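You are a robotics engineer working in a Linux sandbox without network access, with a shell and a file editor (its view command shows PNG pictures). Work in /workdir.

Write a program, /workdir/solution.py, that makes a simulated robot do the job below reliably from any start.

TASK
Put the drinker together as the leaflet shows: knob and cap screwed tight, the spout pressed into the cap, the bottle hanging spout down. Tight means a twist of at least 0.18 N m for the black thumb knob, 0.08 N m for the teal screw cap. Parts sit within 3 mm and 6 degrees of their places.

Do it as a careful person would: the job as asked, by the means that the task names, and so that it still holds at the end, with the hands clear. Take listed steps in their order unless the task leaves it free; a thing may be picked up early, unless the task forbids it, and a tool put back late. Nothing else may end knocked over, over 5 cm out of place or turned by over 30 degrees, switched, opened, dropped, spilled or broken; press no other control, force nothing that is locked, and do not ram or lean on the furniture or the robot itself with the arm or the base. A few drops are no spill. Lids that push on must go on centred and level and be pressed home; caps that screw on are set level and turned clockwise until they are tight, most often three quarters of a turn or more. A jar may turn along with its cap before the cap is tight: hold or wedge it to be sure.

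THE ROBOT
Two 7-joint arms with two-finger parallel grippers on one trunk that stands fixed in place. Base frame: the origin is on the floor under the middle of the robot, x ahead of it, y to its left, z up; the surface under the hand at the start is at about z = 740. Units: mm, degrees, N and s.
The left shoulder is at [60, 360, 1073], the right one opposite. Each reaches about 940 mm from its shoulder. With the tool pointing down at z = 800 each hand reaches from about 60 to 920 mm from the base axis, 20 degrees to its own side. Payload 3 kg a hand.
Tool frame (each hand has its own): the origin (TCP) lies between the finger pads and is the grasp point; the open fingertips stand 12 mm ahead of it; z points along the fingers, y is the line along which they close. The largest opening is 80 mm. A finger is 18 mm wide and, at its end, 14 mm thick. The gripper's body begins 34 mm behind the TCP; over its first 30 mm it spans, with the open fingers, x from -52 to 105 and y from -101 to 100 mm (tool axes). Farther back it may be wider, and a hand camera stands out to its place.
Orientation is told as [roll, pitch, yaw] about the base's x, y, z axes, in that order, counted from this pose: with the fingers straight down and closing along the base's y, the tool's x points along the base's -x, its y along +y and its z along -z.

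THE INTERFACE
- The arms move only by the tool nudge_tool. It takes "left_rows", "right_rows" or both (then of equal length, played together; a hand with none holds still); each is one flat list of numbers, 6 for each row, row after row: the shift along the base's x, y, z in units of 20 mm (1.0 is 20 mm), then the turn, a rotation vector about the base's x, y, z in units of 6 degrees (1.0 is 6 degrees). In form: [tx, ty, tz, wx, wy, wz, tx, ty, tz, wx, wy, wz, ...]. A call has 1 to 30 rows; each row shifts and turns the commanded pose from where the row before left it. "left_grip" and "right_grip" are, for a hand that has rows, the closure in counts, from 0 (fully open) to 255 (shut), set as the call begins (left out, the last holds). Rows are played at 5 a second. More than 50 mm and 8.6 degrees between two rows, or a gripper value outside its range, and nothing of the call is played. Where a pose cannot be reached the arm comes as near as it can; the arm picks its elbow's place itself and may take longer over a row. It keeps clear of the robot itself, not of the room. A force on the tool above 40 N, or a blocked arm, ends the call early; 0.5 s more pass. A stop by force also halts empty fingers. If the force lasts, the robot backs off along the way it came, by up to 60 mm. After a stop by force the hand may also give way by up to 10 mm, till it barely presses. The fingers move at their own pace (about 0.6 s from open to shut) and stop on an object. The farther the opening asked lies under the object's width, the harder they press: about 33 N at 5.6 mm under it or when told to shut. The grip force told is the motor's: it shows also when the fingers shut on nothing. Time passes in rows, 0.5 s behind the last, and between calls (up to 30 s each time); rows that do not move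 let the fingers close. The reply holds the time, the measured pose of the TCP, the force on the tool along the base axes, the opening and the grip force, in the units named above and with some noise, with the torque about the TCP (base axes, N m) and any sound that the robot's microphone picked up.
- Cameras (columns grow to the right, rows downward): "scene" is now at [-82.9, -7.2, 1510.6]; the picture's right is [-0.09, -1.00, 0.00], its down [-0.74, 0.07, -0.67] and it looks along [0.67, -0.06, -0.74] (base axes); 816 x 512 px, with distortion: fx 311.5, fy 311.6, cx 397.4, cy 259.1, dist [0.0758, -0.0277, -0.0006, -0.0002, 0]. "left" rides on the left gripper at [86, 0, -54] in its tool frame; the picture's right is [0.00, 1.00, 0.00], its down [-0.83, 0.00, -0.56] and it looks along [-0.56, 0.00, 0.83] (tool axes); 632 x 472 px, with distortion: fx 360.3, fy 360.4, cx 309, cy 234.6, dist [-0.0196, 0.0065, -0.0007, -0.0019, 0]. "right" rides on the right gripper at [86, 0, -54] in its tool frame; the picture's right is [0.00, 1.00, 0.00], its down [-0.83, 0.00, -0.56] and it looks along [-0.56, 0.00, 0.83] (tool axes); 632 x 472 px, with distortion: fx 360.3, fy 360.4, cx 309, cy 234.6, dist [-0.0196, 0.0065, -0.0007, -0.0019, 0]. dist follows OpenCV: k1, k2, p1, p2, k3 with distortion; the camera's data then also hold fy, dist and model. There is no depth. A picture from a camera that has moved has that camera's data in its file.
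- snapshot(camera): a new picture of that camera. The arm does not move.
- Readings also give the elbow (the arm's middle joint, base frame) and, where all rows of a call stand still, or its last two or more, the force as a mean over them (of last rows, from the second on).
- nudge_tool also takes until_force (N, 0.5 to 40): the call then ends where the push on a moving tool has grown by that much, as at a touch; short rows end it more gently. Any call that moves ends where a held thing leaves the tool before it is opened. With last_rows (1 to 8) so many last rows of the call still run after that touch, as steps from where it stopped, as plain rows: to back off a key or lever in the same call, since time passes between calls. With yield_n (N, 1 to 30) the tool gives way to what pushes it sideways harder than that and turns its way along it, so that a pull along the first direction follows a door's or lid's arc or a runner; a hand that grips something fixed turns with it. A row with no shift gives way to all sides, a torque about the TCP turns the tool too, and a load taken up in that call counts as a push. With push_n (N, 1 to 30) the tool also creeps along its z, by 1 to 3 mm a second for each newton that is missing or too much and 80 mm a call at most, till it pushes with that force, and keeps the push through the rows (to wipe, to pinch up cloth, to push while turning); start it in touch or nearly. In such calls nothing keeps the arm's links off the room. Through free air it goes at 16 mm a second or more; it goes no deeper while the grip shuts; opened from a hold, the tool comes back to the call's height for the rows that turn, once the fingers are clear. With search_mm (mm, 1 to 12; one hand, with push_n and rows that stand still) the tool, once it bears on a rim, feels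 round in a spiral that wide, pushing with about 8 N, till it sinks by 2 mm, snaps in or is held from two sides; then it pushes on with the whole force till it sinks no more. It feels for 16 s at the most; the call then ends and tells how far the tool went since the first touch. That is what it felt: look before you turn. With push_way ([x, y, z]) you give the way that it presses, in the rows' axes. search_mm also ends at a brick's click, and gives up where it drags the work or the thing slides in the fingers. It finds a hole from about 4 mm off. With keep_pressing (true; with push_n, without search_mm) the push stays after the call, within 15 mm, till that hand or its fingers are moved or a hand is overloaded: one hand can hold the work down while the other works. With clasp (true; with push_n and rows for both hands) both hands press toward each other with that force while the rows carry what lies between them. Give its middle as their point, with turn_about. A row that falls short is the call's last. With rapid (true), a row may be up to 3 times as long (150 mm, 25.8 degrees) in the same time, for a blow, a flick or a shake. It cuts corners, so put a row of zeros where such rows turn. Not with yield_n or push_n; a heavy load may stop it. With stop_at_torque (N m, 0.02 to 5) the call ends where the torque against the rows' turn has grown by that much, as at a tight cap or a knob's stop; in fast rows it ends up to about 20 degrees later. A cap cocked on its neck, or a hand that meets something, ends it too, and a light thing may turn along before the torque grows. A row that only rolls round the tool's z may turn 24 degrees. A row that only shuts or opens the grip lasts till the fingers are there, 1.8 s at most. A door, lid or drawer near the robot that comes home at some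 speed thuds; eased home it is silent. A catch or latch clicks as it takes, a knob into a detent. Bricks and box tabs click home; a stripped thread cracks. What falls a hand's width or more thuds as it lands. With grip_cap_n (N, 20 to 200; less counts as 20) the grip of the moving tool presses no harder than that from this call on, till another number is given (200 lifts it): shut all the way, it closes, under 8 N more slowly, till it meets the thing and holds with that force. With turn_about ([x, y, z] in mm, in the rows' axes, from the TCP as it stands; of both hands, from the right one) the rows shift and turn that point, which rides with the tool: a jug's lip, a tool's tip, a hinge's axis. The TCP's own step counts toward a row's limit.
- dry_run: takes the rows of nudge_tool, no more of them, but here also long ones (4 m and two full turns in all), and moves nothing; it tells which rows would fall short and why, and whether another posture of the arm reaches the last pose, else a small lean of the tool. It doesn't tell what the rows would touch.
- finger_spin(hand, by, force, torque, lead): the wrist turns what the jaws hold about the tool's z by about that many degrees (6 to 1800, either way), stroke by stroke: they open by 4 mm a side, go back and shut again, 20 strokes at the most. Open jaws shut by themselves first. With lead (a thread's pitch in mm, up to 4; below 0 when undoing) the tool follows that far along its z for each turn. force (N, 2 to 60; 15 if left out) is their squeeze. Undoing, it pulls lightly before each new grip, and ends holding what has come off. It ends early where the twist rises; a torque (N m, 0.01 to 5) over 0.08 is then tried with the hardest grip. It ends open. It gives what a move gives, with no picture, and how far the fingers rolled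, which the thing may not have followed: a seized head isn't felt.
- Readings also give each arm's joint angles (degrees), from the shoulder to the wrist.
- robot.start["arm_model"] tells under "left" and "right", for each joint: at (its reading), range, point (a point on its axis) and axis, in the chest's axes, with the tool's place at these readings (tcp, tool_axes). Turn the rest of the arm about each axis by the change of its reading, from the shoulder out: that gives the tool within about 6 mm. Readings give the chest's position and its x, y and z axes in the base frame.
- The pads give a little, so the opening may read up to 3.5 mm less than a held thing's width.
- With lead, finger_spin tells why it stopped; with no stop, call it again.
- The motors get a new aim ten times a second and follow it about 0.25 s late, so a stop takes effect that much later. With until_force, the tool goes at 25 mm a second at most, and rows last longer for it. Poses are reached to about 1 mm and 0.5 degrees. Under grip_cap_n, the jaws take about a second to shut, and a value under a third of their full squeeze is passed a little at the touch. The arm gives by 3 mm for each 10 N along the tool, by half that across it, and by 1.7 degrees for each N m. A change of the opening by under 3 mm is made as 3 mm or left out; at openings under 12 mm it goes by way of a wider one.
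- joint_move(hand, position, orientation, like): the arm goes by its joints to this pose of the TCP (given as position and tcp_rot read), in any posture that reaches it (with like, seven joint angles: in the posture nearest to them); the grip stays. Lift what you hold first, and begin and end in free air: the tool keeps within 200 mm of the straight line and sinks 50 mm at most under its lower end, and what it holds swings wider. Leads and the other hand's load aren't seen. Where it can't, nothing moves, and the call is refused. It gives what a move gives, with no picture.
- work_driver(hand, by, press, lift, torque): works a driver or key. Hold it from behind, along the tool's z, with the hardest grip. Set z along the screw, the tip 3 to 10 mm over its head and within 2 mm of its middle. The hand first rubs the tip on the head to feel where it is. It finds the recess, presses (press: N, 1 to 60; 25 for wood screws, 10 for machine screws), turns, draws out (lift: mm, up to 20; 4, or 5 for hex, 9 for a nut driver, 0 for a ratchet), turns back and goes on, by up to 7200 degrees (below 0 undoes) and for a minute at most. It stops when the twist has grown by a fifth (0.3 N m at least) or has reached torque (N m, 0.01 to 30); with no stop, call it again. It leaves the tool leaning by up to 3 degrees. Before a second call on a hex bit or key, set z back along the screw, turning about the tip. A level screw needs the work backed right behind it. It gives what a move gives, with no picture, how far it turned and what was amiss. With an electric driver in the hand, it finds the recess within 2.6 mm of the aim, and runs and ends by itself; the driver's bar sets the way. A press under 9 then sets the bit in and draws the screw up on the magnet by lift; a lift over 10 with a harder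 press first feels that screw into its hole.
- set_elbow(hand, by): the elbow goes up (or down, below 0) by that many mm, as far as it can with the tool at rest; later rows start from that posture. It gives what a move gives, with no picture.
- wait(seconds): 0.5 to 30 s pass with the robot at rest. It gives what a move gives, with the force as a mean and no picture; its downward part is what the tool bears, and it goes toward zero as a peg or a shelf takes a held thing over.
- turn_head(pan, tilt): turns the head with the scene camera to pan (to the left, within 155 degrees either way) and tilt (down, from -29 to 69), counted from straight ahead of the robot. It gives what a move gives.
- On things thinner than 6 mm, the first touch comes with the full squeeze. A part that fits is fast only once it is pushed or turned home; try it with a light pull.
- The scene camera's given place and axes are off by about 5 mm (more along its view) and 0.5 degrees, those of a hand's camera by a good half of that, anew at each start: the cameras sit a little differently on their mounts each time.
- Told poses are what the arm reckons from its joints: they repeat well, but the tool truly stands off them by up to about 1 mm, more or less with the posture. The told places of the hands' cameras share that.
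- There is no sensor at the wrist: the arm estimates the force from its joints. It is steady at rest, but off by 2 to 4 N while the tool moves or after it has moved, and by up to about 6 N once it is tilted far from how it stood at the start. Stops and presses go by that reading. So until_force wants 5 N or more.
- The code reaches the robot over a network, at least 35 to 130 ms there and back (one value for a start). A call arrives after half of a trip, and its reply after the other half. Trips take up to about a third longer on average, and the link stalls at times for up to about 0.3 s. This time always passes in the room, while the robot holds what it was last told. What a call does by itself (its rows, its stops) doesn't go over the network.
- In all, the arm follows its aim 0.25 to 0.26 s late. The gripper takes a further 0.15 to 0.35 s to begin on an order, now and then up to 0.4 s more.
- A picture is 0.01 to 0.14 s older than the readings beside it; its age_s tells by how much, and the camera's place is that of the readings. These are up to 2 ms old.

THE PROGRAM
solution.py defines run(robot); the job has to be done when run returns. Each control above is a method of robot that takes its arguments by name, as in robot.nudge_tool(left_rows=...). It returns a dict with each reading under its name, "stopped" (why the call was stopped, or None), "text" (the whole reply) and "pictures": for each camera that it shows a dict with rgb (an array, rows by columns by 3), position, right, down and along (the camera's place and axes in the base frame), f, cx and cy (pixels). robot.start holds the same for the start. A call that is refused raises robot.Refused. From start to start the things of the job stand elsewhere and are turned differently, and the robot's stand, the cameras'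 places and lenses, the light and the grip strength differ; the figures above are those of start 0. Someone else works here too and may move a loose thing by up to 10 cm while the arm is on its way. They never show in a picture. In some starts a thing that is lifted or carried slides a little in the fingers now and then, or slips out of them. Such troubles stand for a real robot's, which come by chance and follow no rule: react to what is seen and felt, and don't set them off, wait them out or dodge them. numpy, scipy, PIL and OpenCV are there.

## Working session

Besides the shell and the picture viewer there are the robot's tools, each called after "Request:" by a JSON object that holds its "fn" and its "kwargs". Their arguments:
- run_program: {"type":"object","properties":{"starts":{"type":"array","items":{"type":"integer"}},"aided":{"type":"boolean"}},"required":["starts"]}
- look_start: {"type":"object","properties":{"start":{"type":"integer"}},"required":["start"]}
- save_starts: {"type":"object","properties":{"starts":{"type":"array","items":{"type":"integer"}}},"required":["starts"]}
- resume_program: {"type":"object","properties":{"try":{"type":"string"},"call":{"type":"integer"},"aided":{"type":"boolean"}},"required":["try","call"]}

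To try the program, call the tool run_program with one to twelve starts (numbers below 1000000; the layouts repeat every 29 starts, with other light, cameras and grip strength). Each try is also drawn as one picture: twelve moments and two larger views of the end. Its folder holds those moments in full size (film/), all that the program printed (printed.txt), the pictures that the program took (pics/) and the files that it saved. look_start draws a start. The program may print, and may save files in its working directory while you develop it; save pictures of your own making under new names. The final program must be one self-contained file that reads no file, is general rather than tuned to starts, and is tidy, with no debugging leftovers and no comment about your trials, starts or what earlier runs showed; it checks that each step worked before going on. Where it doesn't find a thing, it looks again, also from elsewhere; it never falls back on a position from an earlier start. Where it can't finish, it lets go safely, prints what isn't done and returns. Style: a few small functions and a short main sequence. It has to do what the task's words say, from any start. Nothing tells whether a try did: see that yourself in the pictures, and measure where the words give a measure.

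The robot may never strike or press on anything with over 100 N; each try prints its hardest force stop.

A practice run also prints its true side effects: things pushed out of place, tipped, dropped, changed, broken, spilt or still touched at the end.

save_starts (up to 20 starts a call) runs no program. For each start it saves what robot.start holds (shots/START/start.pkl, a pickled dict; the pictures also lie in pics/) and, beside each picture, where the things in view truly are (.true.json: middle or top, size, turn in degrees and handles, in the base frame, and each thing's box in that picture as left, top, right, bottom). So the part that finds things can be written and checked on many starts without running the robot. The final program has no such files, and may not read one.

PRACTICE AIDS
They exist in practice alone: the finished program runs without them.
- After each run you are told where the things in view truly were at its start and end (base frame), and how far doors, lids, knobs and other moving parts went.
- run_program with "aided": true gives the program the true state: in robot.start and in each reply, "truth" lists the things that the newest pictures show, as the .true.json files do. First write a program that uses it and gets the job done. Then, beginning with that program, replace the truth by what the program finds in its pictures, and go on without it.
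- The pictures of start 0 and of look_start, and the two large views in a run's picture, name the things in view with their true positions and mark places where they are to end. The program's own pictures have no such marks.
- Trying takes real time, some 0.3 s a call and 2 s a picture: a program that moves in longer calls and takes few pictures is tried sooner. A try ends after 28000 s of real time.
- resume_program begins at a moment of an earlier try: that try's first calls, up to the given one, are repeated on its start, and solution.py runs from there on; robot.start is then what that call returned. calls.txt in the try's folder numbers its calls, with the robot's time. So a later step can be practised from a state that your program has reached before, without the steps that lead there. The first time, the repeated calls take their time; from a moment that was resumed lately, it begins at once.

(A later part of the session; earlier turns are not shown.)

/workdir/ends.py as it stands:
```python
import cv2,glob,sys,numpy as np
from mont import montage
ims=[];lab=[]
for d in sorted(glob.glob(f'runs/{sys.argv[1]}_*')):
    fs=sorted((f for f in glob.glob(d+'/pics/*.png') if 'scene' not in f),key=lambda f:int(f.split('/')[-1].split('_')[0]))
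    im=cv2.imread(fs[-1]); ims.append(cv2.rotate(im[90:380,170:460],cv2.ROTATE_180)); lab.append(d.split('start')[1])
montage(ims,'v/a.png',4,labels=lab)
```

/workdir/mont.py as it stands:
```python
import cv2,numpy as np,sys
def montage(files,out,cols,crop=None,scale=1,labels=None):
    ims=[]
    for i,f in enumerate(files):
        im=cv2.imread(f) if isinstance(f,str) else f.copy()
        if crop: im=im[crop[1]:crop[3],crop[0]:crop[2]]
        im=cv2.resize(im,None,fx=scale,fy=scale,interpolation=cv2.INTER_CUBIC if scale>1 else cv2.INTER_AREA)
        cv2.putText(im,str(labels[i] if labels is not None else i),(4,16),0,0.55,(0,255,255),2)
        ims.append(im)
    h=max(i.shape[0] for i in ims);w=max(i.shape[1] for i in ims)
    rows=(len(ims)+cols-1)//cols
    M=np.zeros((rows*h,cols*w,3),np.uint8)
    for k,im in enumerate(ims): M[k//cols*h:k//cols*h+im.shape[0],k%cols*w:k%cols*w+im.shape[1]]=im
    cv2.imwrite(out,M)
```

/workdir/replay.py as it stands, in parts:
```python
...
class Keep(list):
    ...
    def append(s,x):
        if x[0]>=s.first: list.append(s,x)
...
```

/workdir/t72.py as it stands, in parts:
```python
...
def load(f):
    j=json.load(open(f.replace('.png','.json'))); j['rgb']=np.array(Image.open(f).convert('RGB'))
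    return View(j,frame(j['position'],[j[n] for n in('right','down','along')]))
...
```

Request:
{"fn": "run_program", "kwargs": {"starts": [851,880,909,938,871,874,876,878,882,885,888,893]}}

```text
start 851: the program ran to its end; ended at 1074 s after 503 calls; force stops 0; side effects: none; picture: runs/052_start851/film.png
truly, at the start (base frame, mm): steel drip dish middle [497.0, 190.0, 764.0], turned 45.0 degrees; square wooden sleeve middle [735.0, 271.0, 752.0], turned 88.0 degrees; ring bracket middle [383.0, 187.0, 766.0], turned 176.0 degrees; drinker bottle middle [540.0, -165.0, 807.0], turned -61.0 degrees; black thumb knob middle [656.0, 87.0, 765.0], turned -88.0 degrees; teal screw cap middle [623.0, -264.0, 769.0], turned -27.0 degrees; steel spout middle [662.0, 35.0, 765.0], turned 170.0 degrees; drinker stand middle [523.0, 10.0, 814.0], turned -90.0 degrees; drinker kit board middle [523.0, 10.0, 759.0], turned -90.0 degrees; drinker leaflet middle [834.0, -4.0, 873.0], turned -93.0 degrees
truly, at the end (base frame, mm): steel drip dish middle [508.0, 10.0, 778.0], turned 121.0 degrees; ring bracket middle [528.0, 10.0, 843.0], turned -91.0 degrees; drinker bottle middle [508.0, 11.0, 889.0], turned 149.0 degrees; teal screw cap middle [508.0, 11.0, 840.0], turned 99.0 degrees; steel spout middle [508.0, 11.0, 815.0], turned -123.0 degrees
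Trouble: the dish is no longer where it was
Trouble: the dish does not sit well
Trouble: the other hand cannot take the sleeve
The drinker is put together.

start 880: the program ran to its end; ended at 957 s after 436 calls; force stops 0; side effects: none; picture: runs/052_start880/film.png
truly, at the start (base frame, mm): steel drip dish middle [497.0, 190.0, 764.0], turned 45.0 degrees; square wooden sleeve middle [735.0, 271.0, 752.0], turned 88.0 degrees; ring bracket middle [383.0, 187.0, 766.0], turned 176.0 degrees; drinker bottle middle [540.0, -165.0, 807.0], turned -61.0 degrees; black thumb knob middle [656.0, 87.0, 765.0], turned -88.0 degrees; teal screw cap middle [623.0, -264.0, 769.0], turned -27.0 degrees; steel spout middle [662.0, 36.0, 765.0], turned 170.0 degrees; drinker leaflet middle [834.0, -4.0, 873.0], turned -93.0 degrees; drinker stand middle [523.0, 10.0, 814.0], turned -90.0 degrees; drinker kit board middle [523.0, 10.0, 759.0], turned -90.0 degrees
truly, at the end (base frame, mm): steel drip dish middle [507.0, 10.0, 778.0], turned -62.0 degrees; square wooden sleeve middle [561.0, 9.0, 799.0], turned -91.0 degrees; ring bracket middle [528.0, 10.0, 843.0], turned -91.0 degrees; drinker bottle middle [508.0, 11.0, 889.0], turned -179.0 degrees; black thumb knob middle [561.0, 9.0, 867.0], turned -128.0 degrees; teal screw cap middle [508.0, 11.0, 840.0], turned 133.0 degrees; steel spout middle [508.0, 11.0, 815.0], turned -102.0 degrees
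Trouble: the other hand cannot take the sleeve
The drinker is put together.

start 909: the program ran to its end; ended at 931 s after 437 calls; force stops 0; side effects: none; picture: runs/052_start909/film.png
truly, at the start (base frame, mm): steel drip dish middle [497.0, 190.0, 764.0], turned 45.0 degrees; square wooden sleeve middle [735.0, 271.0, 752.0], turned 88.0 degrees; ring bracket middle [383.0, 187.0, 766.0], turned 176.0 degrees; drinker bottle middle [540.0, -165.0, 807.0], turned -61.0 degrees; black thumb knob middle [656.0, 87.0, 765.0], turned -88.0 degrees; teal screw cap middle [623.0, -264.0, 769.0], turned -27.0 degrees; steel spout middle [662.0, 36.0, 765.0], turned 170.0 degrees; drinker leaflet middle [834.0, -4.0, 873.0], turned -93.0 degrees; drinker stand middle [523.0, 10.0, 814.0], turned -90.0 degrees; drinker kit board middle [523.0, 10.0, 759.0], turned -90.0 degrees
truly, at the end (base frame, mm): steel drip dish middle [507.0, 10.0, 778.0], turned -77.0 degrees; ring bracket middle [528.0, 10.0, 843.0], turned -91.0 degrees; drinker bottle middle [507.0, 11.0, 889.0], turned 176.0 degrees; teal screw cap middle [507.0, 11.0, 840.0], turned 131.0 degrees; steel spout middle [507.0, 11.0, 815.0], turned -118.0 degrees
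Trouble: the other hand cannot take the sleeve
The drinker is put together.

start 938: the program ran to its end; ended at 1045 s after 469 calls; force stops 0; side effects: none; picture: runs/052_start938/film.png
truly, at the start (base frame, mm): steel drip dish middle [497.0, 190.0, 764.0], turned 45.0 degrees; square wooden sleeve middle [735.0, 271.0, 752.0], turned 88.0 degrees; ring bracket middle [383.0, 187.0, 766.0], turned 176.0 degrees; drinker bottle middle [540.0, -165.0, 807.0], turned -61.0 degrees; black thumb knob middle [656.0, 87.0, 765.0], turned -88.0 degrees; teal screw cap middle [623.0, -264.0, 769.0], turned -27.0 degrees; steel spout middle [662.0, 36.0, 765.0], turned 170.0 degrees; drinker stand middle [523.0, 10.0, 814.0], turned -90.0 degrees; drinker leaflet middle [834.0, -4.0, 873.0], turned -93.0 degrees; drinker kit board middle [523.0, 10.0, 759.0], turned -90.0 degrees
truly, at the end (base frame, mm): steel drip dish middle [508.0, 10.0, 778.0], turned -63.0 degrees; square wooden sleeve middle [561.0, 9.0, 799.0], turned -91.0 degrees; ring bracket middle [528.0, 10.0, 843.0], turned -91.0 degrees; drinker bottle middle [508.0, 12.0, 889.0], turned 142.0 degrees; black thumb knob middle [561.0, 10.0, 867.0], turned -127.0 degrees; teal screw cap middle [508.0, 12.0, 840.0], turned 92.0 degrees; steel spout middle [508.0, 12.0, 815.0], turned -119.0 degrees
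Trouble: the other hand cannot take the sleeve
Trouble: the spout slipped out of the fingers
The drinker is put together.

start 871: the program ran to its end; ended at 1329 s after 647 calls; force stops 0; side effects: none; picture: runs/052_start871/film.png
truly, at the start (base frame, mm): steel drip dish middle [434.0, 132.0, 764.0], turned 58.0 degrees; square wooden sleeve middle [404.0, -116.0, 785.0], turned -90.0 degrees; ring bracket middle [592.0, 301.0, 766.0], turned -96.0 degrees; drinker bottle middle [461.0, -187.0, 807.0], turned -41.0 degrees; black thumb knob middle [619.0, -47.0, 765.0], turned -31.0 degrees; teal screw cap middle [388.0, 47.0, 769.0], turned 22.0 degrees; steel spout middle [658.0, -209.0, 765.0], turned 23.0 degrees; drinker stand middle [523.0, -40.0, 814.0], turned -90.0 degrees; drinker kit board middle [523.0, -40.0, 759.0], turned -90.0 degrees; drinker leaflet middle [832.0, -20.0, 873.0], turned -96.0 degrees
truly, at the end (base frame, mm): steel drip dish middle [506.0, -40.0, 778.0], turned -46.0 degrees; ring bracket middle [528.0, -40.0, 843.0], turned -91.0 degrees; drinker bottle middle [508.0, -40.0, 889.0], turned -148.0 degrees; black thumb knob middle [561.0, -40.0, 867.0], turned -55.0 degrees; steel spout middle [508.0, -40.0, 815.0], turned -142.0 degrees
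Trouble: the spout does not snap in
Trouble: the spout is no longer where it was
Trouble: the spout slipped out of the fingers
Trouble: the spout slipped out of the fingers
Trouble: the spout slipped out of the fingers
The drinker is put together.

start 874: the program ran to its end; ended at 946 s after 399 calls; force stops 0; side effects: none; picture: runs/052_start874/film.png
truly, at the start (base frame, mm): steel drip dish middle [436.0, -135.0, 764.0], turned 174.0 degrees; square wooden sleeve middle [692.0, -24.0, 785.0], turned 116.0 degrees; ring bracket middle [528.0, 216.0, 773.0], turned -107.0 degrees; drinker bottle middle [553.0, 121.0, 807.0], turned -25.0 degrees; black thumb knob middle [690.0, 102.0, 765.0], turned 34.0 degrees; teal screw cap middle [504.0, -256.0, 769.0], turned 175.0 degrees; steel spout middle [548.0, -124.0, 765.0], turned 127.0 degrees; drinker stand middle [573.0, -40.0, 814.0], turned -90.0 degrees; drinker kit board middle [573.0, -40.0, 759.0], turned -90.0 degrees
truly, at the end (base frame, mm): steel drip dish middle [558.0, -39.0, 778.0], turned -81.0 degrees; square wooden sleeve middle [612.0, -40.0, 799.0], turned 179.0 degrees; ring bracket middle [579.0, -40.0, 843.0], turned -91.0 degrees; drinker bottle middle [558.0, -40.0, 889.0], turned 6.0 degrees; black thumb knob middle [611.0, -40.0, 867.0], turned 11.0 degrees; steel spout middle [558.0, -40.0, 815.0], turned 78.0 degrees
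The drinker is put together.

start 876: the program ran to its end; ended at 885 s after 407 calls; force stops 0; side effects: none; picture: runs/052_start876/film.png
truly, at the start (base frame, mm): steel drip dish middle [464.0, 64.0, 764.0], turned 28.0 degrees; square wooden sleeve middle [354.0, 24.0, 785.0], turned 140.0 degrees; ring bracket middle [632.0, 216.0, 760.0], turned 100.0 degrees; drinker bottle middle [404.0, -403.0, 807.0], turned -97.0 degrees; black thumb knob middle [431.0, 132.0, 765.0], turned -131.0 degrees; teal screw cap middle [355.0, -254.0, 769.0], turned 161.0 degrees; steel spout middle [594.0, -93.0, 765.0], turned 71.0 degrees; drinker stand middle [473.0, -90.0, 814.0], turned -90.0 degrees; drinker kit board middle [473.0, -90.0, 759.0], turned -90.0 degrees; drinker leaflet middle [755.0, -59.0, 873.0], turned -86.0 degrees
truly, at the end (base frame, mm): steel drip dish middle [458.0, -91.0, 778.0], turned -61.0 degrees; square wooden sleeve middle [511.0, -91.0, 799.0], turned 90.0 degrees; ring bracket middle [479.0, -90.0, 843.0], turned -90.0 degrees; drinker bottle middle [458.0, -91.0, 889.0], turned 12.0 degrees; black thumb knob middle [511.0, -91.0, 867.0], turned 174.0 degrees; steel spout middle [458.0, -91.0, 815.0], turned 94.0 degrees
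The drinker is put together.

start 878: the program ran to its end; ended at 894 s after 401 calls; force stops 0; side effects: none; picture: runs/052_start878/film.png
truly, at the start (base frame, mm): steel drip dish middle [486.0, -27.0, 764.0], turned -66.0 degrees; square wooden sleeve middle [722.0, -270.0, 785.0], turned -51.0 degrees; ring bracket middle [565.0, 117.0, 766.0], turned -6.0 degrees; drinker bottle middle [548.0, -302.0, 807.0], turned -125.0 degrees; black thumb knob middle [715.0, 8.0, 765.0], turned -90.0 degrees; teal screw cap middle [676.0, -331.0, 769.0], turned 93.0 degrees; steel spout middle [754.0, -147.0, 765.0], turned -155.0 degrees; drinker stand middle [623.0, -90.0, 814.0], turned -90.0 degrees; drinker kit board middle [623.0, -90.0, 759.0], turned -90.0 degrees
truly, at the end (base frame, mm): steel drip dish middle [607.0, -91.0, 778.0], turned 8.0 degrees; square wooden sleeve middle [661.0, -91.0, 799.0], turned -91.0 degrees; ring bracket middle [628.0, -90.0, 843.0], turned -91.0 degrees; drinker bottle middle [607.0, -90.0, 889.0], turned 57.0 degrees; black thumb knob middle [661.0, -91.0, 867.0], turned -101.0 degrees; steel spout middle [607.0, -90.0, 815.0], turned 102.0 degrees
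The drinker is put together.

start 882: the program ran to its end; ended at 859 s after 390 calls; force stops 0; side effects: none; picture: runs/052_start882/film.png
truly, at the start (base frame, mm): steel drip dish middle [549.0, 194.0, 764.0], turned 139.0 degrees; square wooden sleeve middle [530.0, 32.0, 785.0], turned 9.0 degrees; ring bracket middle [592.0, 318.0, 766.0], turned -104.0 degrees; drinker bottle middle [593.0, 119.0, 807.0], turned 105.0 degrees; black thumb knob middle [744.0, 278.0, 765.0], turned 126.0 degrees; teal screw cap middle [675.0, -255.0, 769.0], turned 58.0 degrees; steel spout middle [760.0, -105.0, 765.0], turned -18.0 degrees; drinker stand middle [623.0, 10.0, 814.0], turned -90.0 degrees; drinker kit board middle [623.0, 10.0, 759.0], turned -90.0 degrees
truly, at the end (base frame, mm): steel drip dish middle [607.0, 10.0, 778.0], turned 132.0 degrees; square wooden sleeve middle [661.0, 9.0, 799.0], turned -1.0 degrees; ring bracket middle [628.0, 10.0, 843.0], turned -91.0 degrees; drinker bottle middle [607.0, 10.0, 889.0], turned -144.0 degrees; black thumb knob middle [661.0, 10.0, 867.0], turned 86.0 degrees; steel spout middle [607.0, 10.0, 815.0], turned 179.0 degrees
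Trouble: the dish is no longer where it was
The drinker is put together.

start 885: the program ran to its end; ended at 887 s after 407 calls; force stops 0; side effects: none; picture: runs/052_start885/film.png
truly, at the start (base frame, mm): steel drip dish middle [502.0, -82.0, 764.0], turned -36.0 degrees; square wooden sleeve middle [757.0, -50.0, 785.0], turned -125.0 degrees; ring bracket middle [596.0, 189.0, 766.0], turned 57.0 degrees; drinker bottle middle [571.0, -255.0, 807.0], turned 53.0 degrees; black thumb knob middle [719.0, 15.0, 765.0], turned -61.0 degrees; teal screw cap middle [572.0, -192.0, 769.0], turned -117.0 degrees; steel spout middle [739.0, 100.0, 765.0], turned -162.0 degrees; drinker stand middle [623.0, 60.0, 814.0], turned -90.0 degrees; drinker kit board middle [623.0, 60.0, 759.0], turned -90.0 degrees
truly, at the end (base frame, mm): steel drip dish middle [607.0, 60.0, 778.0], turned 38.0 degrees; square wooden sleeve middle [661.0, 60.0, 799.0], turned 179.0 degrees; ring bracket middle [628.0, 61.0, 843.0], turned -91.0 degrees; drinker bottle middle [608.0, 62.0, 889.0], turned 73.0 degrees; black thumb knob middle [661.0, 60.0, 867.0], turned 65.0 degrees; teal screw cap middle [608.0, 62.0, 840.0], turned -89.0 degrees; steel spout middle [608.0, 62.0, 815.0], turned -78.0 degrees
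The drinker is put together.

start 888: the program ran to its end; ended at 1067 s after 502 calls; force stops 1, the hardest at 40 N; side effects: none; picture: runs/052_start888/film.png
truly, at the start (base frame, mm): steel drip dish middle [571.0, 176.0, 764.0], turned -108.0 degrees; square wooden sleeve middle [434.0, -29.0, 785.0], turned -95.0 degrees; ring bracket middle [658.0, 353.0, 766.0], turned -97.0 degrees; drinker bottle middle [577.0, -128.0, 807.0], turned -86.0 degrees; black thumb knob middle [577.0, 349.0, 765.0], turned 2.0 degrees; teal screw cap middle [705.0, -125.0, 769.0], turned 90.0 degrees; steel spout middle [704.0, 81.0, 765.0], turned 11.0 degrees; drinker stand middle [573.0, 60.0, 814.0], turned -90.0 degrees; drinker kit board middle [573.0, 60.0, 759.0], turned -90.0 degrees; drinker leaflet middle [871.0, 100.0, 873.0], turned -98.0 degrees
truly, at the end (base frame, mm): steel drip dish middle [557.0, 61.0, 778.0], turned 131.0 degrees; square wooden sleeve middle [611.0, 60.0, 799.0], turned -91.0 degrees; ring bracket middle [578.0, 61.0, 843.0], turned -91.0 degrees; drinker bottle middle [557.0, 61.0, 889.0], turned -98.0 degrees; black thumb knob middle [611.0, 60.0, 867.0], turned -68.0 degrees; teal screw cap middle [557.0, 61.0, 840.0], turned 95.0 degrees; steel spout middle [557.0, 61.0, 815.0], turned 113.0 degrees
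Trouble: the spout slipped out of the fingers
Trouble: the spout does not snap in
Trouble: the spout slipped out of the fingers
The drinker is put together.

start 893: the program ran to its end; ended at 1141 s after 550 calls; force stops 0; side effects: none; picture: runs/052_start893/film.png
truly, at the start (base frame, mm): steel drip dish middle [397.0, 2.0, 764.0], turned 62.0 degrees; square wooden sleeve middle [666.0, 203.0, 785.0], turned 123.0 degrees; ring bracket middle [553.0, 359.0, 766.0], turned 75.0 degrees; drinker bottle middle [385.0, 90.0, 807.0], turned -47.0 degrees; black thumb knob middle [667.0, -121.0, 765.0], turned -111.0 degrees; teal screw cap middle [481.0, -180.0, 769.0], turned -134.0 degrees; steel spout middle [431.0, -258.0, 765.0], turned 119.0 degrees; drinker stand middle [523.0, 10.0, 814.0], turned -90.0 degrees; drinker kit board middle [523.0, 10.0, 759.0], turned -90.0 degrees; drinker leaflet middle [820.0, -14.0, 873.0], turned -83.0 degrees
truly, at the end (base frame, mm): steel drip dish middle [507.0, 9.0, 778.0], turned 136.0 degrees; square wooden sleeve middle [561.0, 10.0, 799.0], turned -91.0 degrees; ring bracket middle [528.0, 10.0, 843.0], turned -91.0 degrees; drinker bottle middle [507.0, 11.0, 889.0], turned -5.0 degrees; black thumb knob middle [561.0, 9.0, 867.0], turned -121.0 degrees; steel spout middle [507.0, 11.0, 815.0], turned 132.0 degrees
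Trouble: the sleeve slipped out of the fingers
Trouble: the bracket slipped out of the fingers
Trouble: the bracket slipped out of the fingers
Trouble: the spout slipped out of the fingers
The drinker is put together.
```

```bash
cd /workdir && python3 ends.py 052 && python3 t62.py 052; cat tr.sh; grep -n -i "force\|stop" runs/052_start888/calls.txt | head; sed -n '1,400p' runs/052_start888/printed.txt; tail -5 runs/052_start888/calls.txt; cat t82.py
```

```text
052_start851 0.54 0.76 bracket yaw 0.3 ring [-15.9   0.3 101.9] bottle off [ 0.8  0.8 -1.4] tilt 0.2
052_start871 0.51 0.57 bracket yaw -0.9 ring [-15.8  -0.2 102. ] bottle off [ 1.  -0.9 -1.2] tilt 0.6
052_start874 0.49 0.57 bracket yaw -0.2 ring [-16.3   0.5 101.9] bottle off [ 0.4 -0.3 -2.8] tilt 0.3
052_start876 0.47 0.65 bracket yaw -0.2 ring [-15.6  -0.3 102.1] bottle off [ 1.1 -1.1 -1.8] tilt 0.3
052_start878 0.52 0.61 bracket yaw -0.7 ring [-15.7   0.3 101.7] bottle off [ 0.8  0.1 -1. ] tilt 0.2
052_start880 0.55 0.79 bracket yaw 0.3 ring [-16.1  -0.6 102.2] bottle off [ 1.1 -0.1 -0.6] tilt 0.2
052_start882 0.49 0.69 bracket yaw -0.0 ring [-15.5  -0.6 102.5] bottle off [ 0.6 -0.3 -0.8] tilt 0.2
052_start885 0.45 0.65 bracket yaw -0.5 ring [-15.6   0.7 102.9] bottle off [ 0.8  1.4 -0.1] tilt 0.4
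052_start888 0.55 0.74 bracket yaw -0.0 ring [-16.1   0.5 102.1] bottle off [ 0.6  0.3 -0.3] tilt 0.2
052_start893 0.57 0.71 bracket yaw -1.0 ring [-15.8  -0.  100.9] bottle off [ 0.4  0.4 -0.6] tilt 0.4
052_start909 0.48 0.72 bracket yaw -0.4 ring [-15.6  -0.2 101.6] bottle off [ 0.4 -0.2 -2.9] tilt 0.1
052_start938 0.53 0.68 bracket yaw 0.0 ring [-15.9  -0.  101.9] bottle off [1.1 0.9 0.6] tilt 0.4
#!/bin/bash
# tr.sh run from to : compact trace between call numbers
awk -v a=$2 -v b=$3 '{ if (match($0,/^ *[#@][0-9]+/)) { n=substr($0,RSTART,RLENGTH); gsub(/[^0-9]/,"",n); n+=0 } if (n>=a && n<=b) print }' runs/$1/trace.txt | sed -E 's/ M \[[^]]*\]//; s/ +/ /g; s/stops so far.*N//; s/\[ /[/g; s/ [0-9]+s (joint|nudge|finge)/ \1/; s/ [0-9.]+s$//; s/stopped in row ([0-9]+) \((left|right) hand\)/row \1/' | cut -c1-${4:-210}
Trouble: the spout slipped out of the fingers
Trouble: the spout does not snap in
Trouble: the spout slipped out of the fingers
The drinker is put together.
498 1060.0 s wait
499 1060.1 s snapshot
500 1061.8 s nudge_tool
501 1062.8 s nudge_tool
502 1066.5 s joint_move
import glob,cv2,sys,json,numpy as np
from mont import montage
d=sys.argv[1]; a,b=int(sys.argv[2]),int(sys.argv[3])
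num=lambda f:int(f.split('/')[-1].split('_')[0])
fs=sorted((f for f in glob.glob(d+'/pics/*.png') if 'scene' not in f and a<=num(f)<=b),key=num)
ims=[];lab=[]
for f in fs:
    j=json.load(open(f.replace('.png','.json')))
    if j['position'][2]>900: continue
    ims.append(cv2.resize(cv2.rotate(cv2.imread(f)[190:430,190:430],cv2.ROTATE_180),None,fx=.85,fy=.85)); lab.append(f"{num(f)} {np.round(j['position']).astype(int).tolist()}".replace(' ',''))
print(len(fs),len(ims)); montage(ims[:48],'v/a.png',8,labels=lab[:48])
```

View /workdir/v/a.png

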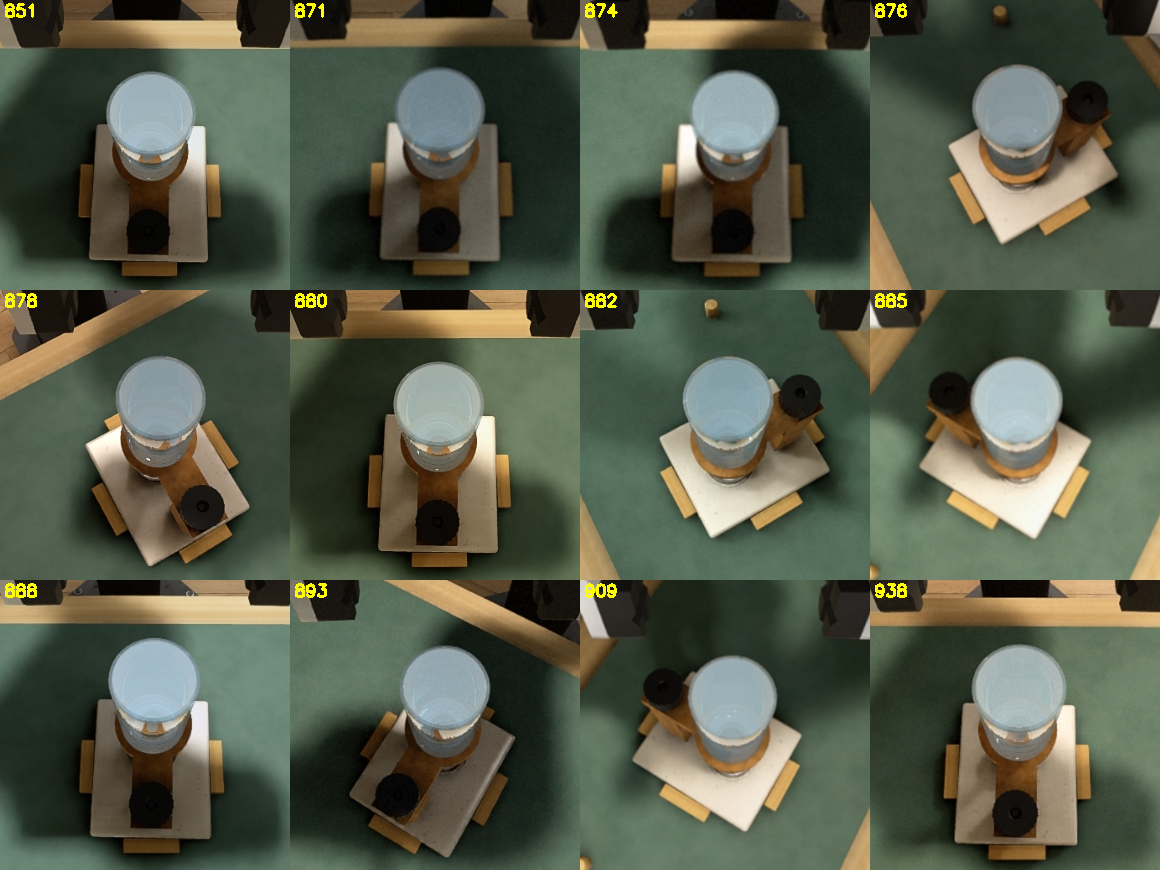

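View /workdir/runs/052_start888/film.png

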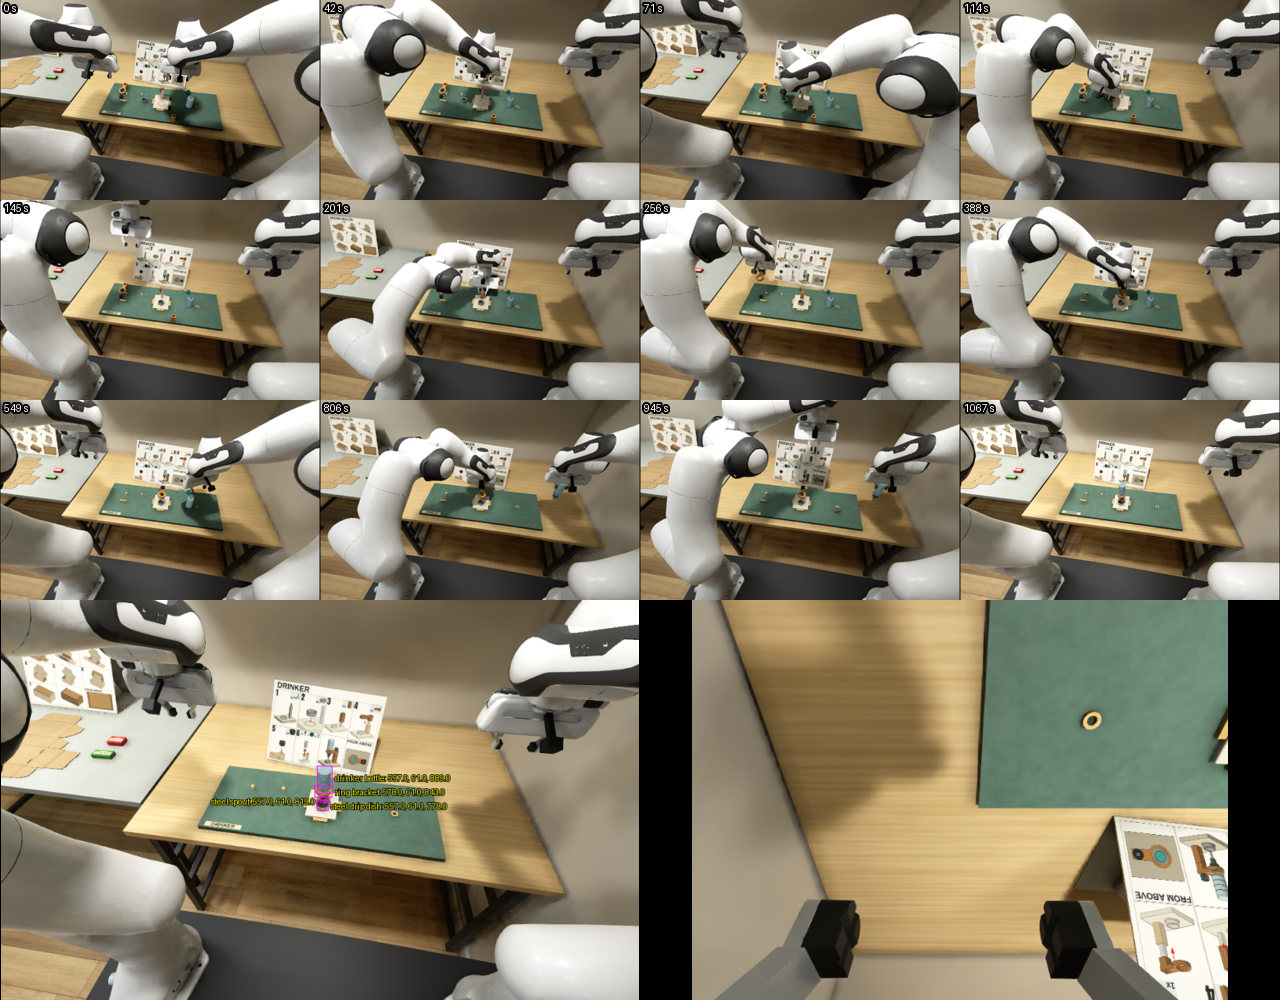

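```bash
cd /workdir && cat > t90.py <<'EOF'
import glob,cv2,sys,json,numpy as np
from mont import montage
d=sys.argv[1]; a,b=int(sys.argv[2]),int(sys.argv[3])
num=lambda f:int(f.split('/')[-1].split('_')[0])
fs=sorted((f for f in glob.glob(d+'/pics/*.png') if 'scene' not in f and a<=num(f)<=b),key=num)
ims=[];lab=[]
for f in fs:
    j=json.load(open(f.replace('.png','.json')))
    if j['position'][2]>1170: continue
    im=cv2.imread(f)[150:430,170:450]; im=(255*(im/255)**.75).astype(np.uint8)
    ims.append(cv2.rotate(im,cv2.ROTATE_180)); lab.append(f"{num(f)}{f.split('_')[-1][0]} {np.round(j['position']).astype(int).tolist()}".replace(' ',''))
print(len(fs),len(ims)); montage(ims[:35],sys.argv[4],7,labels=lab[:35])
EOF
ls runs/052_start888/pics | grep png | tail -45 | tr '\n' ' '; python3 t90.py runs/052_start888 440 600 v/a.png; awk 'NR>=340{printf "%s:%.1f:%s ",$1,$2-p,substr($4,1,2)} {p=$2}' runs/052_start888/calls.txt
```

```text
291_right.png 297_right.png 306_left.png 311_right.png 315_right.png 318_right.png 324_left.png 331_left.png 336_left.png 339_left.png 350_left.png 356_left.png 361_right.png 371_left.png 378_left.png 381_left.png 384_left.png 389_left.png 396_left.png 406_left.png 409_left.png 412_left.png 415_left.png 421_left.png 431_left.png 434_left.png 437_left.png 440_left.png 445_left.png 451_left.png 460_right.png 464_left.png 479_left.png 483_left.png 487_left.png 491_left.png 496_left.png 502_left.png 510_right.png 514_left.png 531_right.png 534_right.png 537_right.png 546_right.png 549_right.png 18 16
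340:0.1:sn 341:5.5:nu 342:1.4:jo 343:1.0:jo 344:1.1:wa 345:0.1:sn 346:1.0:jo 347:1.8:nu 348:1.0:nu 349:1.2:nu 350:1.1:wa 351:0.1:sn 352:4.6:nu 353:4.3:jo 354:0.8:jo 355:6.8:nu 356:1.1:nu 357:1.2:nu 358:1.6:nu 359:2.2:jo 360:1.1:wa 361:0.1:sn 362:1.7:jo 363:1.1:wa 364:0.1:sn 365:2.8:jo 366:1.1:wa 367:0.1:sn 368:3.7:jo 369:1.1:wa 370:0.1:sn 371:2.1:nu 372:2.0:jo 373:1.8:jo 374:1.1:wa 375:0.1:sn 376:1.1:jo 377:1.8:nu 378:1.8:nu 379:1.1:nu 380:1.1:wa 381:1.2:nu 382:1.5:nu 383:5.2:jo 384:1.1:wa 385:0.1:sn 386:1.7:jo 387:1.1:wa 388:0.1:sn 389:3.2:jo 390:1.1:wa 391:0.1:sn 392:3.7:jo 393:1.1:wa 394:0.1:sn 395:2.4:nu 396:1.9:jo 397:1.1:jo 398:1.1:wa 399:0.1:sn 400:1.0:jo 401:1.8:nu 402:1.2:nu 403:1.2:nu 404:1.1:wa 405:0.1:sn 406:2.0:nu 407:4.8:jo 408:1.0:nu 409:2.2:jo 410:1.5:jo 411:1.5:jo 412:1.1:wa 413:0.1:sn 414:5.9:jo 415:0.9:jo 416:1.1:wa 417:0.1:sn 418:1.4:jo 419:2.1:nu 420:3.3:nu 421:1.4:nu 422:2.6:nu 423:2.0:nu 424:3.0:jo 425:1.4:jo 426:1.5:jo 427:0.9:jo 428:3.1:jo 429:1.4:nu 430:4.0:jo 431:1.1:wa 432:0.1:sn 433:2.4:jo 434:1.1:wa 435:0.1:sn 436:1.7:jo 437:3.2:jo 438:1.1:wa 439:0.1:sn 440:1.1:jo 441:3.6:jo 442:1.1:wa 443:0.1:sn 444:2.5:nu 445:3.1:jo 446:1.2:jo 447:1.1:wa 448:0.1:sn 449:1.0:jo 450:1.8:nu 451:1.2:nu 452:1.2:nu 453:1.1:wa 454:0.1:sn 455:2.1:nu 456:3.0:jo 457:1.1:nu 458:1.9:jo 459:1.7:jo 460:1.7:jo 461:1.1:wa 462:0.1:sn 463:5.6:jo 464:1.7:jo 465:1.1:wa 466:0.1:sn 467:1.5:jo 468:1.9:nu 469:17.7:nu 470:1.0:nu 471:3.4:nu 472:2.0:nu 473:2.1:nu 474:1.4:nu 475:5.1:jo 476:1.3:nu 477:1.7:jo 478:1.8:jo 479:1.8:jo 480:0.9:jo 481:1.1:wa 482:0.1:sn 483:1.4:jo 484:1.2:wa 485:0.0:sn 486:1.6:jo 487:1.1:wa 488:0.1:sn 489:1.6:jo 490:3.4:nu 491:1.2:nu 492:1.1:nu 493:1.5:nu 494:1.6:jo 495:1.1:wa 496:0.1:sn 497:4.0:jo 498:1.1:wa 499:0.1:sn 500:1.7:nu 501:1.0:nu 502:3.7:jo 
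```

View /workdir/v/a.png

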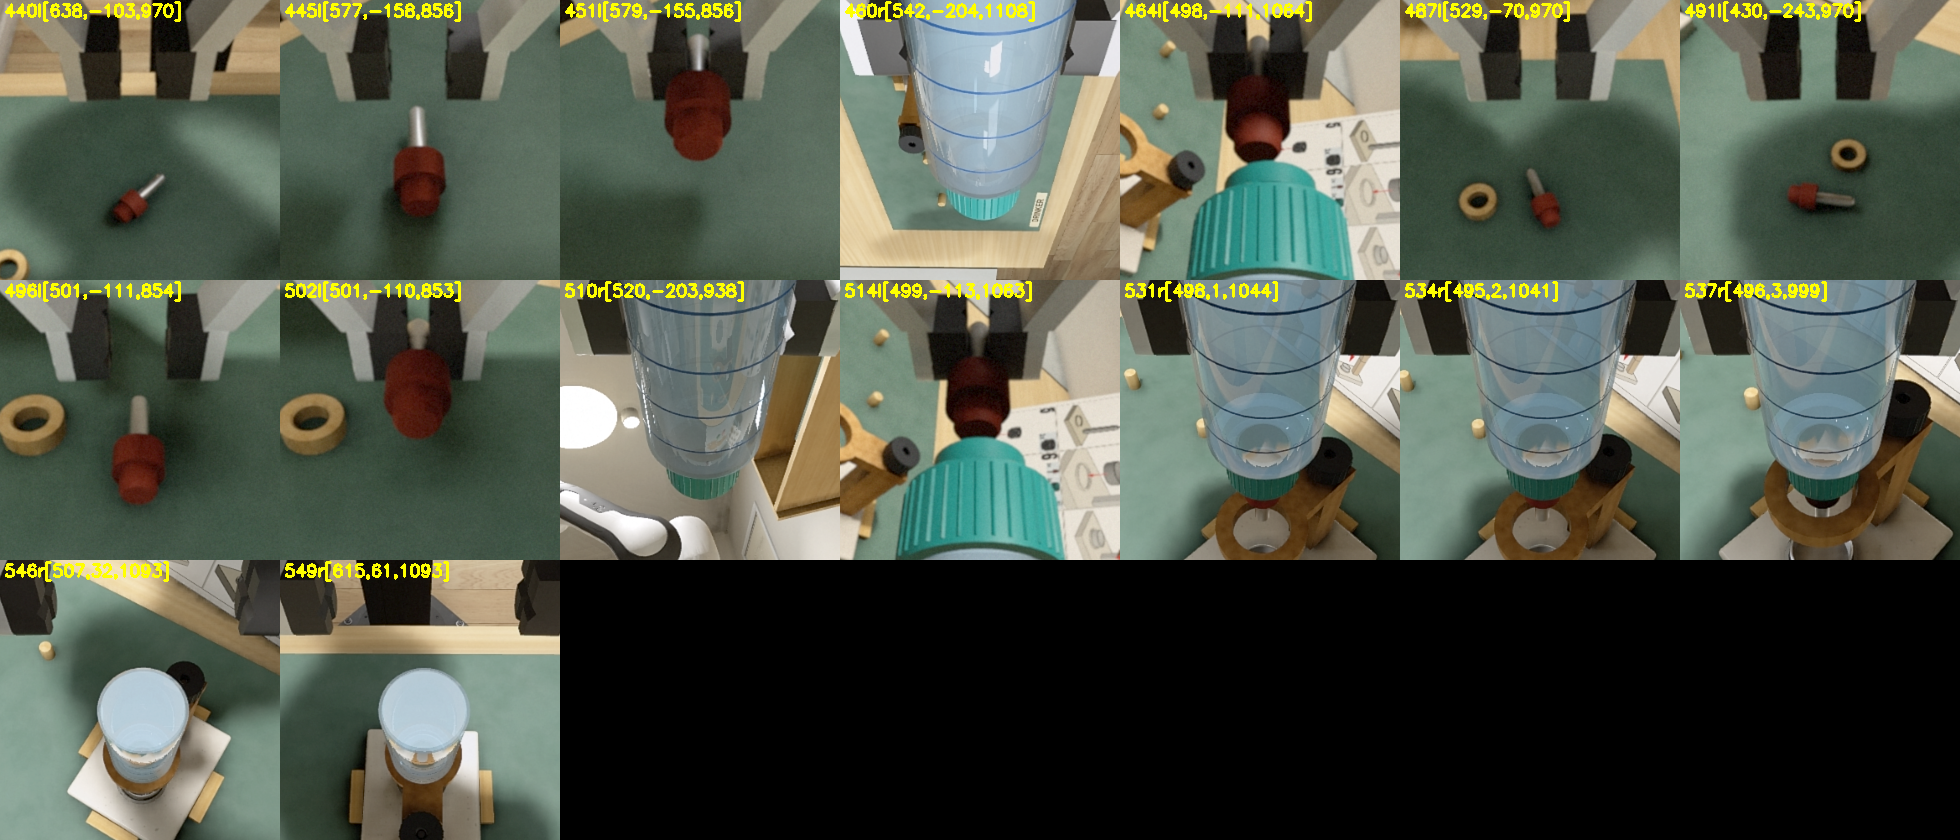

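```bash
cd /workdir && cp solution.py final_v6.py && cat devtail.py b.sh; awk 'NR>=335{printf "%s:%.1f:%s ",$1,$2-p,substr($4,1,2)} {p=$2}' runs/052_start871/calls.txt | cut -c1-1500; echo; awk 'NR>=335{printf "%s:%.1f:%s ",$1,$2-p,substr($4,1,2)} {p=$2}' runs/051_start853/calls.txt; for r in runs/05[12]_* runs/045_*; do echo -n "$(basename $r): "; awk '{d=$2-p; p=$2; if ($4=="nudge_tool" && d>9) printf "%s:%.0f ",$1,d} END{print "/",NR}' $r/calls.txt; done
```

```text
# ================= development only
import pickle as _pickle, time as _time, traceback as _tb
np.set_printoptions(precision=1, suppress=True, linewidth=200)
_NAMES={'drinker stand':'stand','teal screw cap':'cap','steel spout':'spout','drinker bottle':'bottle','ring bracket':'bracket','square wooden sleeve':'sleeve','steel drip dish':'dish','black thumb knob':'knob','drinker leaflet':'leaflet'}
def _dec(r):
    r=dict(r)
    if r.get('pictures'): r['pictures']={c:dict(p,rgb=cv2.imdecode(p['rgb'],1)) for c,p in r['pictures'].items()}
    return r
class _Rec:
    def __init__(s, robot):
        s.r, s.Refused, s.log, s.truth, s.n = robot, robot.Refused, [], {}, 0
        s.old=_pickle.load(open(_RESUME[0]+'/log.pkl','rb'))[:_RESUME[1]+1] if _RESUME and type(robot).__name__!='Replay' else None
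        s.start = _dec(s.old[0][2]) if s.old else dict(robot.start); s.note('start', {}, s.start); s.out=open('trace.txt','w')
    def note(s, name, k, reply):
        for t in reply.get('truth') or []: s.truth[_NAMES.get(t['name'], t['name'])] = t
        r = dict(reply)
        if r.get('pictures'): r['pictures'] = {c: dict(p, rgb=cv2.imencode('.png', p['rgb'])[1]) for c, p in r['pictures'].items()}
        s.log.append((name, k, r))
    def say(s,*a): print(*a,file=s.out,flush=True)
    def __getattr__(s, name):
        def call(**k):
            try:
                if s.old and len(s.log)<len(s.old):
                    n,_,reply=s.old[len(s.log)]; assert n==name,(len(s.log),n,name)
                    if isinstance(reply,str): raise s.Refused(reply)
                    reply=_dec(reply)
                else: reply = getattr(s.r, name)(**k)
            except s.Refused as e:
                s.log.append((name,k,str(e))); s.say('   REFUSED',name,k,e); raise
            s.note(name, k, reply); s.n+=1
            h = k.get('hand') or ('left' if 'left_rows' in k else 'right' if 'right_rows' in k else None)
            if h:
                o={a:b for a,b in k.items() if not a.endswith('rows') and a not in('hand','position','orientation','like')}
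                extra=[x for x in reply['text'].split('\n') if not x.startswith(('stops so far','left_','right_','chest','head','time_s','left joints','right joints'))]
                s.say(f"   #{len(s.log)-1} {reply['time_s']:.0f}s {name[:5]} {h[0]}", np.array(reply[h+'_position']), np.array(reply[h+'_tcp_rot']), 'F', np.array(reply[h+'_ft_force']), 'M', reply[h+'_moment'], 'op', reply[h+'_opening'], o or '', ' | '.join(extra)[:260].replace('the force on the tool changed by as much as was asked; the commanded pose now lies on the row\'s line, as far along as the tool got','touch'))
            elif name not in('wait','snapshot') or 'heard' in reply.get('text',''): s.say(f'   #{len(s.log)-1}',name,k,reply.get('text','')[-80:])
            return reply
        return call
def _true(name):
    t=_R.truth.get('bottle' if 'bottle' in name else name); return t
def _cmp(name,pose):
    t=_true(name)
    if t is None or pose is None: return 'no truth' if t is None else 'None'
    mid=carry(pose,np.array([[0,0,57.]]))[0] if name=='stand' else carry(pose,np.array([[0,0,50.]]))[0] if 'bottle' in name else PARTS[name].shape.middle(pose)
    return f"err {mid-t['centre']} tilt {angle(pose[:3,2],UP):.0f}/{t['tilt']} at {np.array(t['centre'])}"
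_judge=judge
_judge_resting=judge_resting; _QUIET=[0]
def judge_resting(part,poses,views,stand):
    t=_time.time(); _QUIET[0]+=1; f=_judge_resting(part,poses,views,stand); _QUIET[0]-=1; return _told(part.shape,poses,views,f,t)
_in_hand=in_hand
def in_hand(shape,tool,grasp,views):
    t=_time.time(); _QUIET[0]+=1; f=_in_hand(shape,tool,grasp,views); _QUIET[0]-=1; return _told(shape,[],views,f,t)
def judge(shape,poses,views,spread,*a,**k):
    t=_time.time(); f=_judge(shape,poses,views,spread,*a,**k)
    return f if _QUIET[0] else _told(shape,poses,views,f,t)
def _told(shape,poses,views,f,t):
    name=[n for n,p in SHAPES.items() if p is shape][0]
    _R.say(f' @{len(_R.log)-1} judge {name} n{len(poses)} v{len(views)} score {f.score:.2f}',_cmp(name,f.pose),f'{_time.time()-t:.1f}s')
    if _SHOW is not None and f.pose is not None: _SHOW.append((len(_R.log)-1,name,f,shape,[(v,list(v.screens)) for v in views]))
    return f
_plan=plan
def plan(cell,name,*a,**k):
    t=_time.time(); w=_plan(cell,name,*a,**k)
    _R.say(f' plan {name}', w.arm and f'{w.arm.side} cost {w.cost:.1f} w{w.grasp.width} at {w.grasp.pose[:3,3]} dir {w.grasp.pose[:3,2]}',f'{_time.time()-t:.1f}s'); return w
_inspect=inspect
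def inspect(arm,view):
    g=arm.grasp.pose; _inspect(arm,view); d=inv(arm.grasp.pose)@g
    _R.say(f' in hand {arm.load}: origin {inv(arm.grasp.pose)[:3,3]} change {(inv(arm.grasp.pose)-inv(g))[:3,3]} turn {rotvec(d)}')
def _tinit(s,m): Exception.__init__(s,m); _R.say('!! TROUBLE',m)
Trouble.__init__=_tinit
_SHOW=None
_run=run
def run(robot):
    global _R
    _R=_Rec(robot); t=_time.time(); c=_time.process_time()
    try: _run(_R)
    except Exception: _R.say(_tb.format_exc()); print(_tb.format_exc().strip().split('\n')[-1][:200])
    print(f'real {_time.time()-t:.0f}s cpu {_time.process_time()-c:.0f}s')
    if type(robot).__name__!='Replay': _pickle.dump(_R.log,open('log.pkl','wb'))
#!/bin/bash
# b.sh [run call]: dev build
cd /workdir
R=None; [ -n "$1" ] && R="('/workdir/runs/$1',$2)"
(cat p/[1-6]*.py exp_run.py; echo "_RESUME=$R"; cat devtail.py) > solution.py; python3 -m py_compile solution.py
335:0.9:jo 336:1.8:jo 337:1.1:wa 338:0.1:sn 339:2.7:jo 340:1.1:wa 341:0.1:sn 342:3.7:jo 343:1.2:wa 344:0.1:sn 345:2.5:nu 346:3.1:jo 347:1.1:jo 348:1.1:wa 349:0.1:sn 350:1.1:jo 351:1.8:nu 352:1.2:nu 353:1.2:nu 354:1.2:wa 355:0.1:sn 356:2.0:nu 357:1.8:jo 358:1.1:nu 359:1.5:jo 360:1.5:jo 361:1.5:jo 362:1.2:wa 363:0.1:sn 364:5.8:jo 365:1.1:jo 366:1.1:wa 367:0.1:sn 368:1.6:jo 369:1.1:wa 370:0.1:sn 371:1.4:jo 372:2.1:nu 373:11.6:nu 374:1.2:nu 375:3.6:nu 376:2.1:nu 377:2.6:nu 378:2.0:nu 379:2.8:jo 380:1.5:jo 381:1.5:jo 382:0.9:jo 383:5.3:jo 384:0.9:jo 385:6.6:nu 386:1.3:nu 387:1.2:nu 388:1.4:nu 389:1.9:jo 390:1.1:wa 391:0.1:sn 392:1.8:jo 393:1.1:wa 394:0.2:sn 395:3.5:jo 396:1.1:wa 397:0.1:sn 398:2.6:jo 399:1.1:wa 400:0.1:sn 401:2.0:nu 402:3.7:jo 403:1.1:jo 404:1.1:wa 405:0.1:sn 406:1.2:nu 407:1.4:nu 408:2.8:jo 409:1.2:wa 410:0.1:sn 411:1.8:jo 412:1.1:wa 413:0.1:sn 414:4.2:jo 415:1.1:wa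 416:0.1:sn 417:3.8:jo 418:1.1:wa 419:0.1:sn 420:2.3:nu 421:3.4:jo 422:1.2:jo 423:1.1:wa 424:0.1:sn 425:1.0:jo 426:1.8:nu 427:1.2:nu 428:1.4:nu 429:1.1:wa 430:0.1:sn 431:1.9:nu 432:2.8:jo 433:1.1:nu 434:1.5:jo 435:1.5:jo 436:1.5:jo 437:1.1:wa 438:0.1:sn 439:2.9:jo 440:1.9:nu 441:2.4:jo 442:1.2:wa 443:0.1:sn 444:1.7:jo 445:1.5:jo 446:1.5:jo 447:0.9:jo 448:2.4:jo 449:1.1:wa 450:0.1:sn 451:3.8:jo 452:1.1:wa 453:0.1:sn 454:3.7:jo 455:1.1:wa 456:0.1:sn 457:3.7:nu 458:4.1:jo 459:1.2:jo 460:1.1:wa 461:0.1:sn 462:1.0:jo 463:1.9:nu 464:1.2:nu 465:1.2:nu 466:1.1:wa 467:0.1:sn 468:6.3:nu 469:2.9:jo 470:1.7:jo 471

335:0.1:sn 336:3.7:jo 337:1.0:wa 338:0.1:sn 339:2.5:nu 340:4.7:jo 341:1.1:jo 342:1.1:wa 343:0.0:sn 344:1.1:jo 345:1.8:nu 346:1.1:nu 347:1.2:nu 348:1.1:wa 349:0.0:sn 350:1.8:nu 351:2.9:jo 352:1.2:nu 353:1.6:jo 354:1.6:jo 355:1.7:jo 356:1.0:wa 357:0.1:sn 358:4.5:jo 359:1.1:jo 360:1.1:wa 361:0.0:sn 362:1.3:jo 363:1.1:wa 364:0.1:sn 365:1.2:jo 366:1.8:nu 367:17.2:nu 368:0.9:nu 369:2.0:nu 370:4.2:jo 371:1.8:jo 372:1.7:jo 373:0.8:jo 374:2.9:jo 375:0.9:jo 376:6.6:nu 377:1.1:nu 378:1.2:nu 379:1.3:nu 380:2.8:jo 381:1.0:wa 382:0.1:sn 383:1.6:jo 384:1.0:wa 385:0.1:sn 386:3.5:jo 387:1.1:wa 388:0.0:sn 389:5.7:jo 390:1.0:wa 391:0.1:sn 392:2.2:nu 393:3.9:jo 394:1.1:jo 395:1.0:wa 396:0.1:sn 397:1.0:jo 398:1.7:nu 399:1.2:nu 400:1.2:nu 401:1.0:wa 402:0.1:sn 403:1.9:nu 404:1.4:jo 405:1.1:nu 406:1.8:jo 407:1.8:jo 408:1.8:jo 409:1.1:wa 410:0.0:sn 411:4.1:jo 412:0.9:jo 413:1.0:wa 414:0.1:sn 415:1.3:jo 416:2.0:nu 417:3.6:nu 418:1.7:nu 419:2.7:nu 420:1.4:nu 421:3.6:jo 422:2.2:jo 423:1.9:jo 424:1.9:jo 425:0.8:jo 426:1.1:wa 427:0.2:sn 428:1.5:jo 429:1.1:wa 430:0.0:sn 431:1.7:jo 432:1.0:wa 433:0.1:sn 434:1.5:jo 435:3.6:nu 436:1.1:nu 437:1.2:nu 438:1.1:nu 439:1.5:jo 440:1.0:wa 441:0.1:sn 442:4.0:jo 443:1.1:wa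 444:0.0:sn 445:1.7:nu 446:1.2:nu 447:3.7:jo 051_start841: / 431
051_start843: / 436
051_start845: 93:9 134:11 / 399
051_start847: / 404
051_start849: 134:10 / 401
051_start851: 114:12 131:9 148:10 165:11 182:10 200:11 218:13 235:12 253:13 269:11 287:13 303:13 322:12 340:12 / 342
051_start853: 175:9 367:17 / 447
051_start857: 52:10 / 407
051_start861: / 433
051_start863: 113:12 / 404
051_start866: 461:18 / 497
051_start869: / 456
052_start851: 211:25 / 503
052_start871: 173:17 373:12 / 647
052_start874: 93:10 134:13 / 399
052_start876: 92:10 / 407
052_start878: 134:11 / 401
052_start880: / 436
052_start882: / 390
052_start885: 93:9 114:9 / 407
052_start888: 92:9 469:18 / 502
052_start893: / 550
052_start909: / 437
052_start938: / 469
045_start813: 181:18 / 409
045_start815: / 385
045_start817: / 436
045_start819: 329:12 / 621
045_start821: 92:9 / 401
045_start823: / 893
045_start826: 146:11 / 542
045_start830: 425:18 / 461
045_start831: / 372
045_start833: 153:13 164:17 / 485
045_start836: / 396
045_start839: / 371
```

```bash
cd /workdir && cat > solution.py <<'EOF'
def run(robot):
    print(robot.start["text"])
    for t in robot.start.get("truth") or []:
        print(t["name"], t["centre"], t["tilt"], t["yaw"])
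    for c in ("left", "right", "scene"):
        r = robot.snapshot(camera=c)
        for t in r.get("truth") or []:
            if any(k in t["name"] for k in ("spout", "cap", "bottle")): print(c, t["name"], t["centre"], t["tilt"], t["yaw"])
EOF
```

```text
(no output)
```

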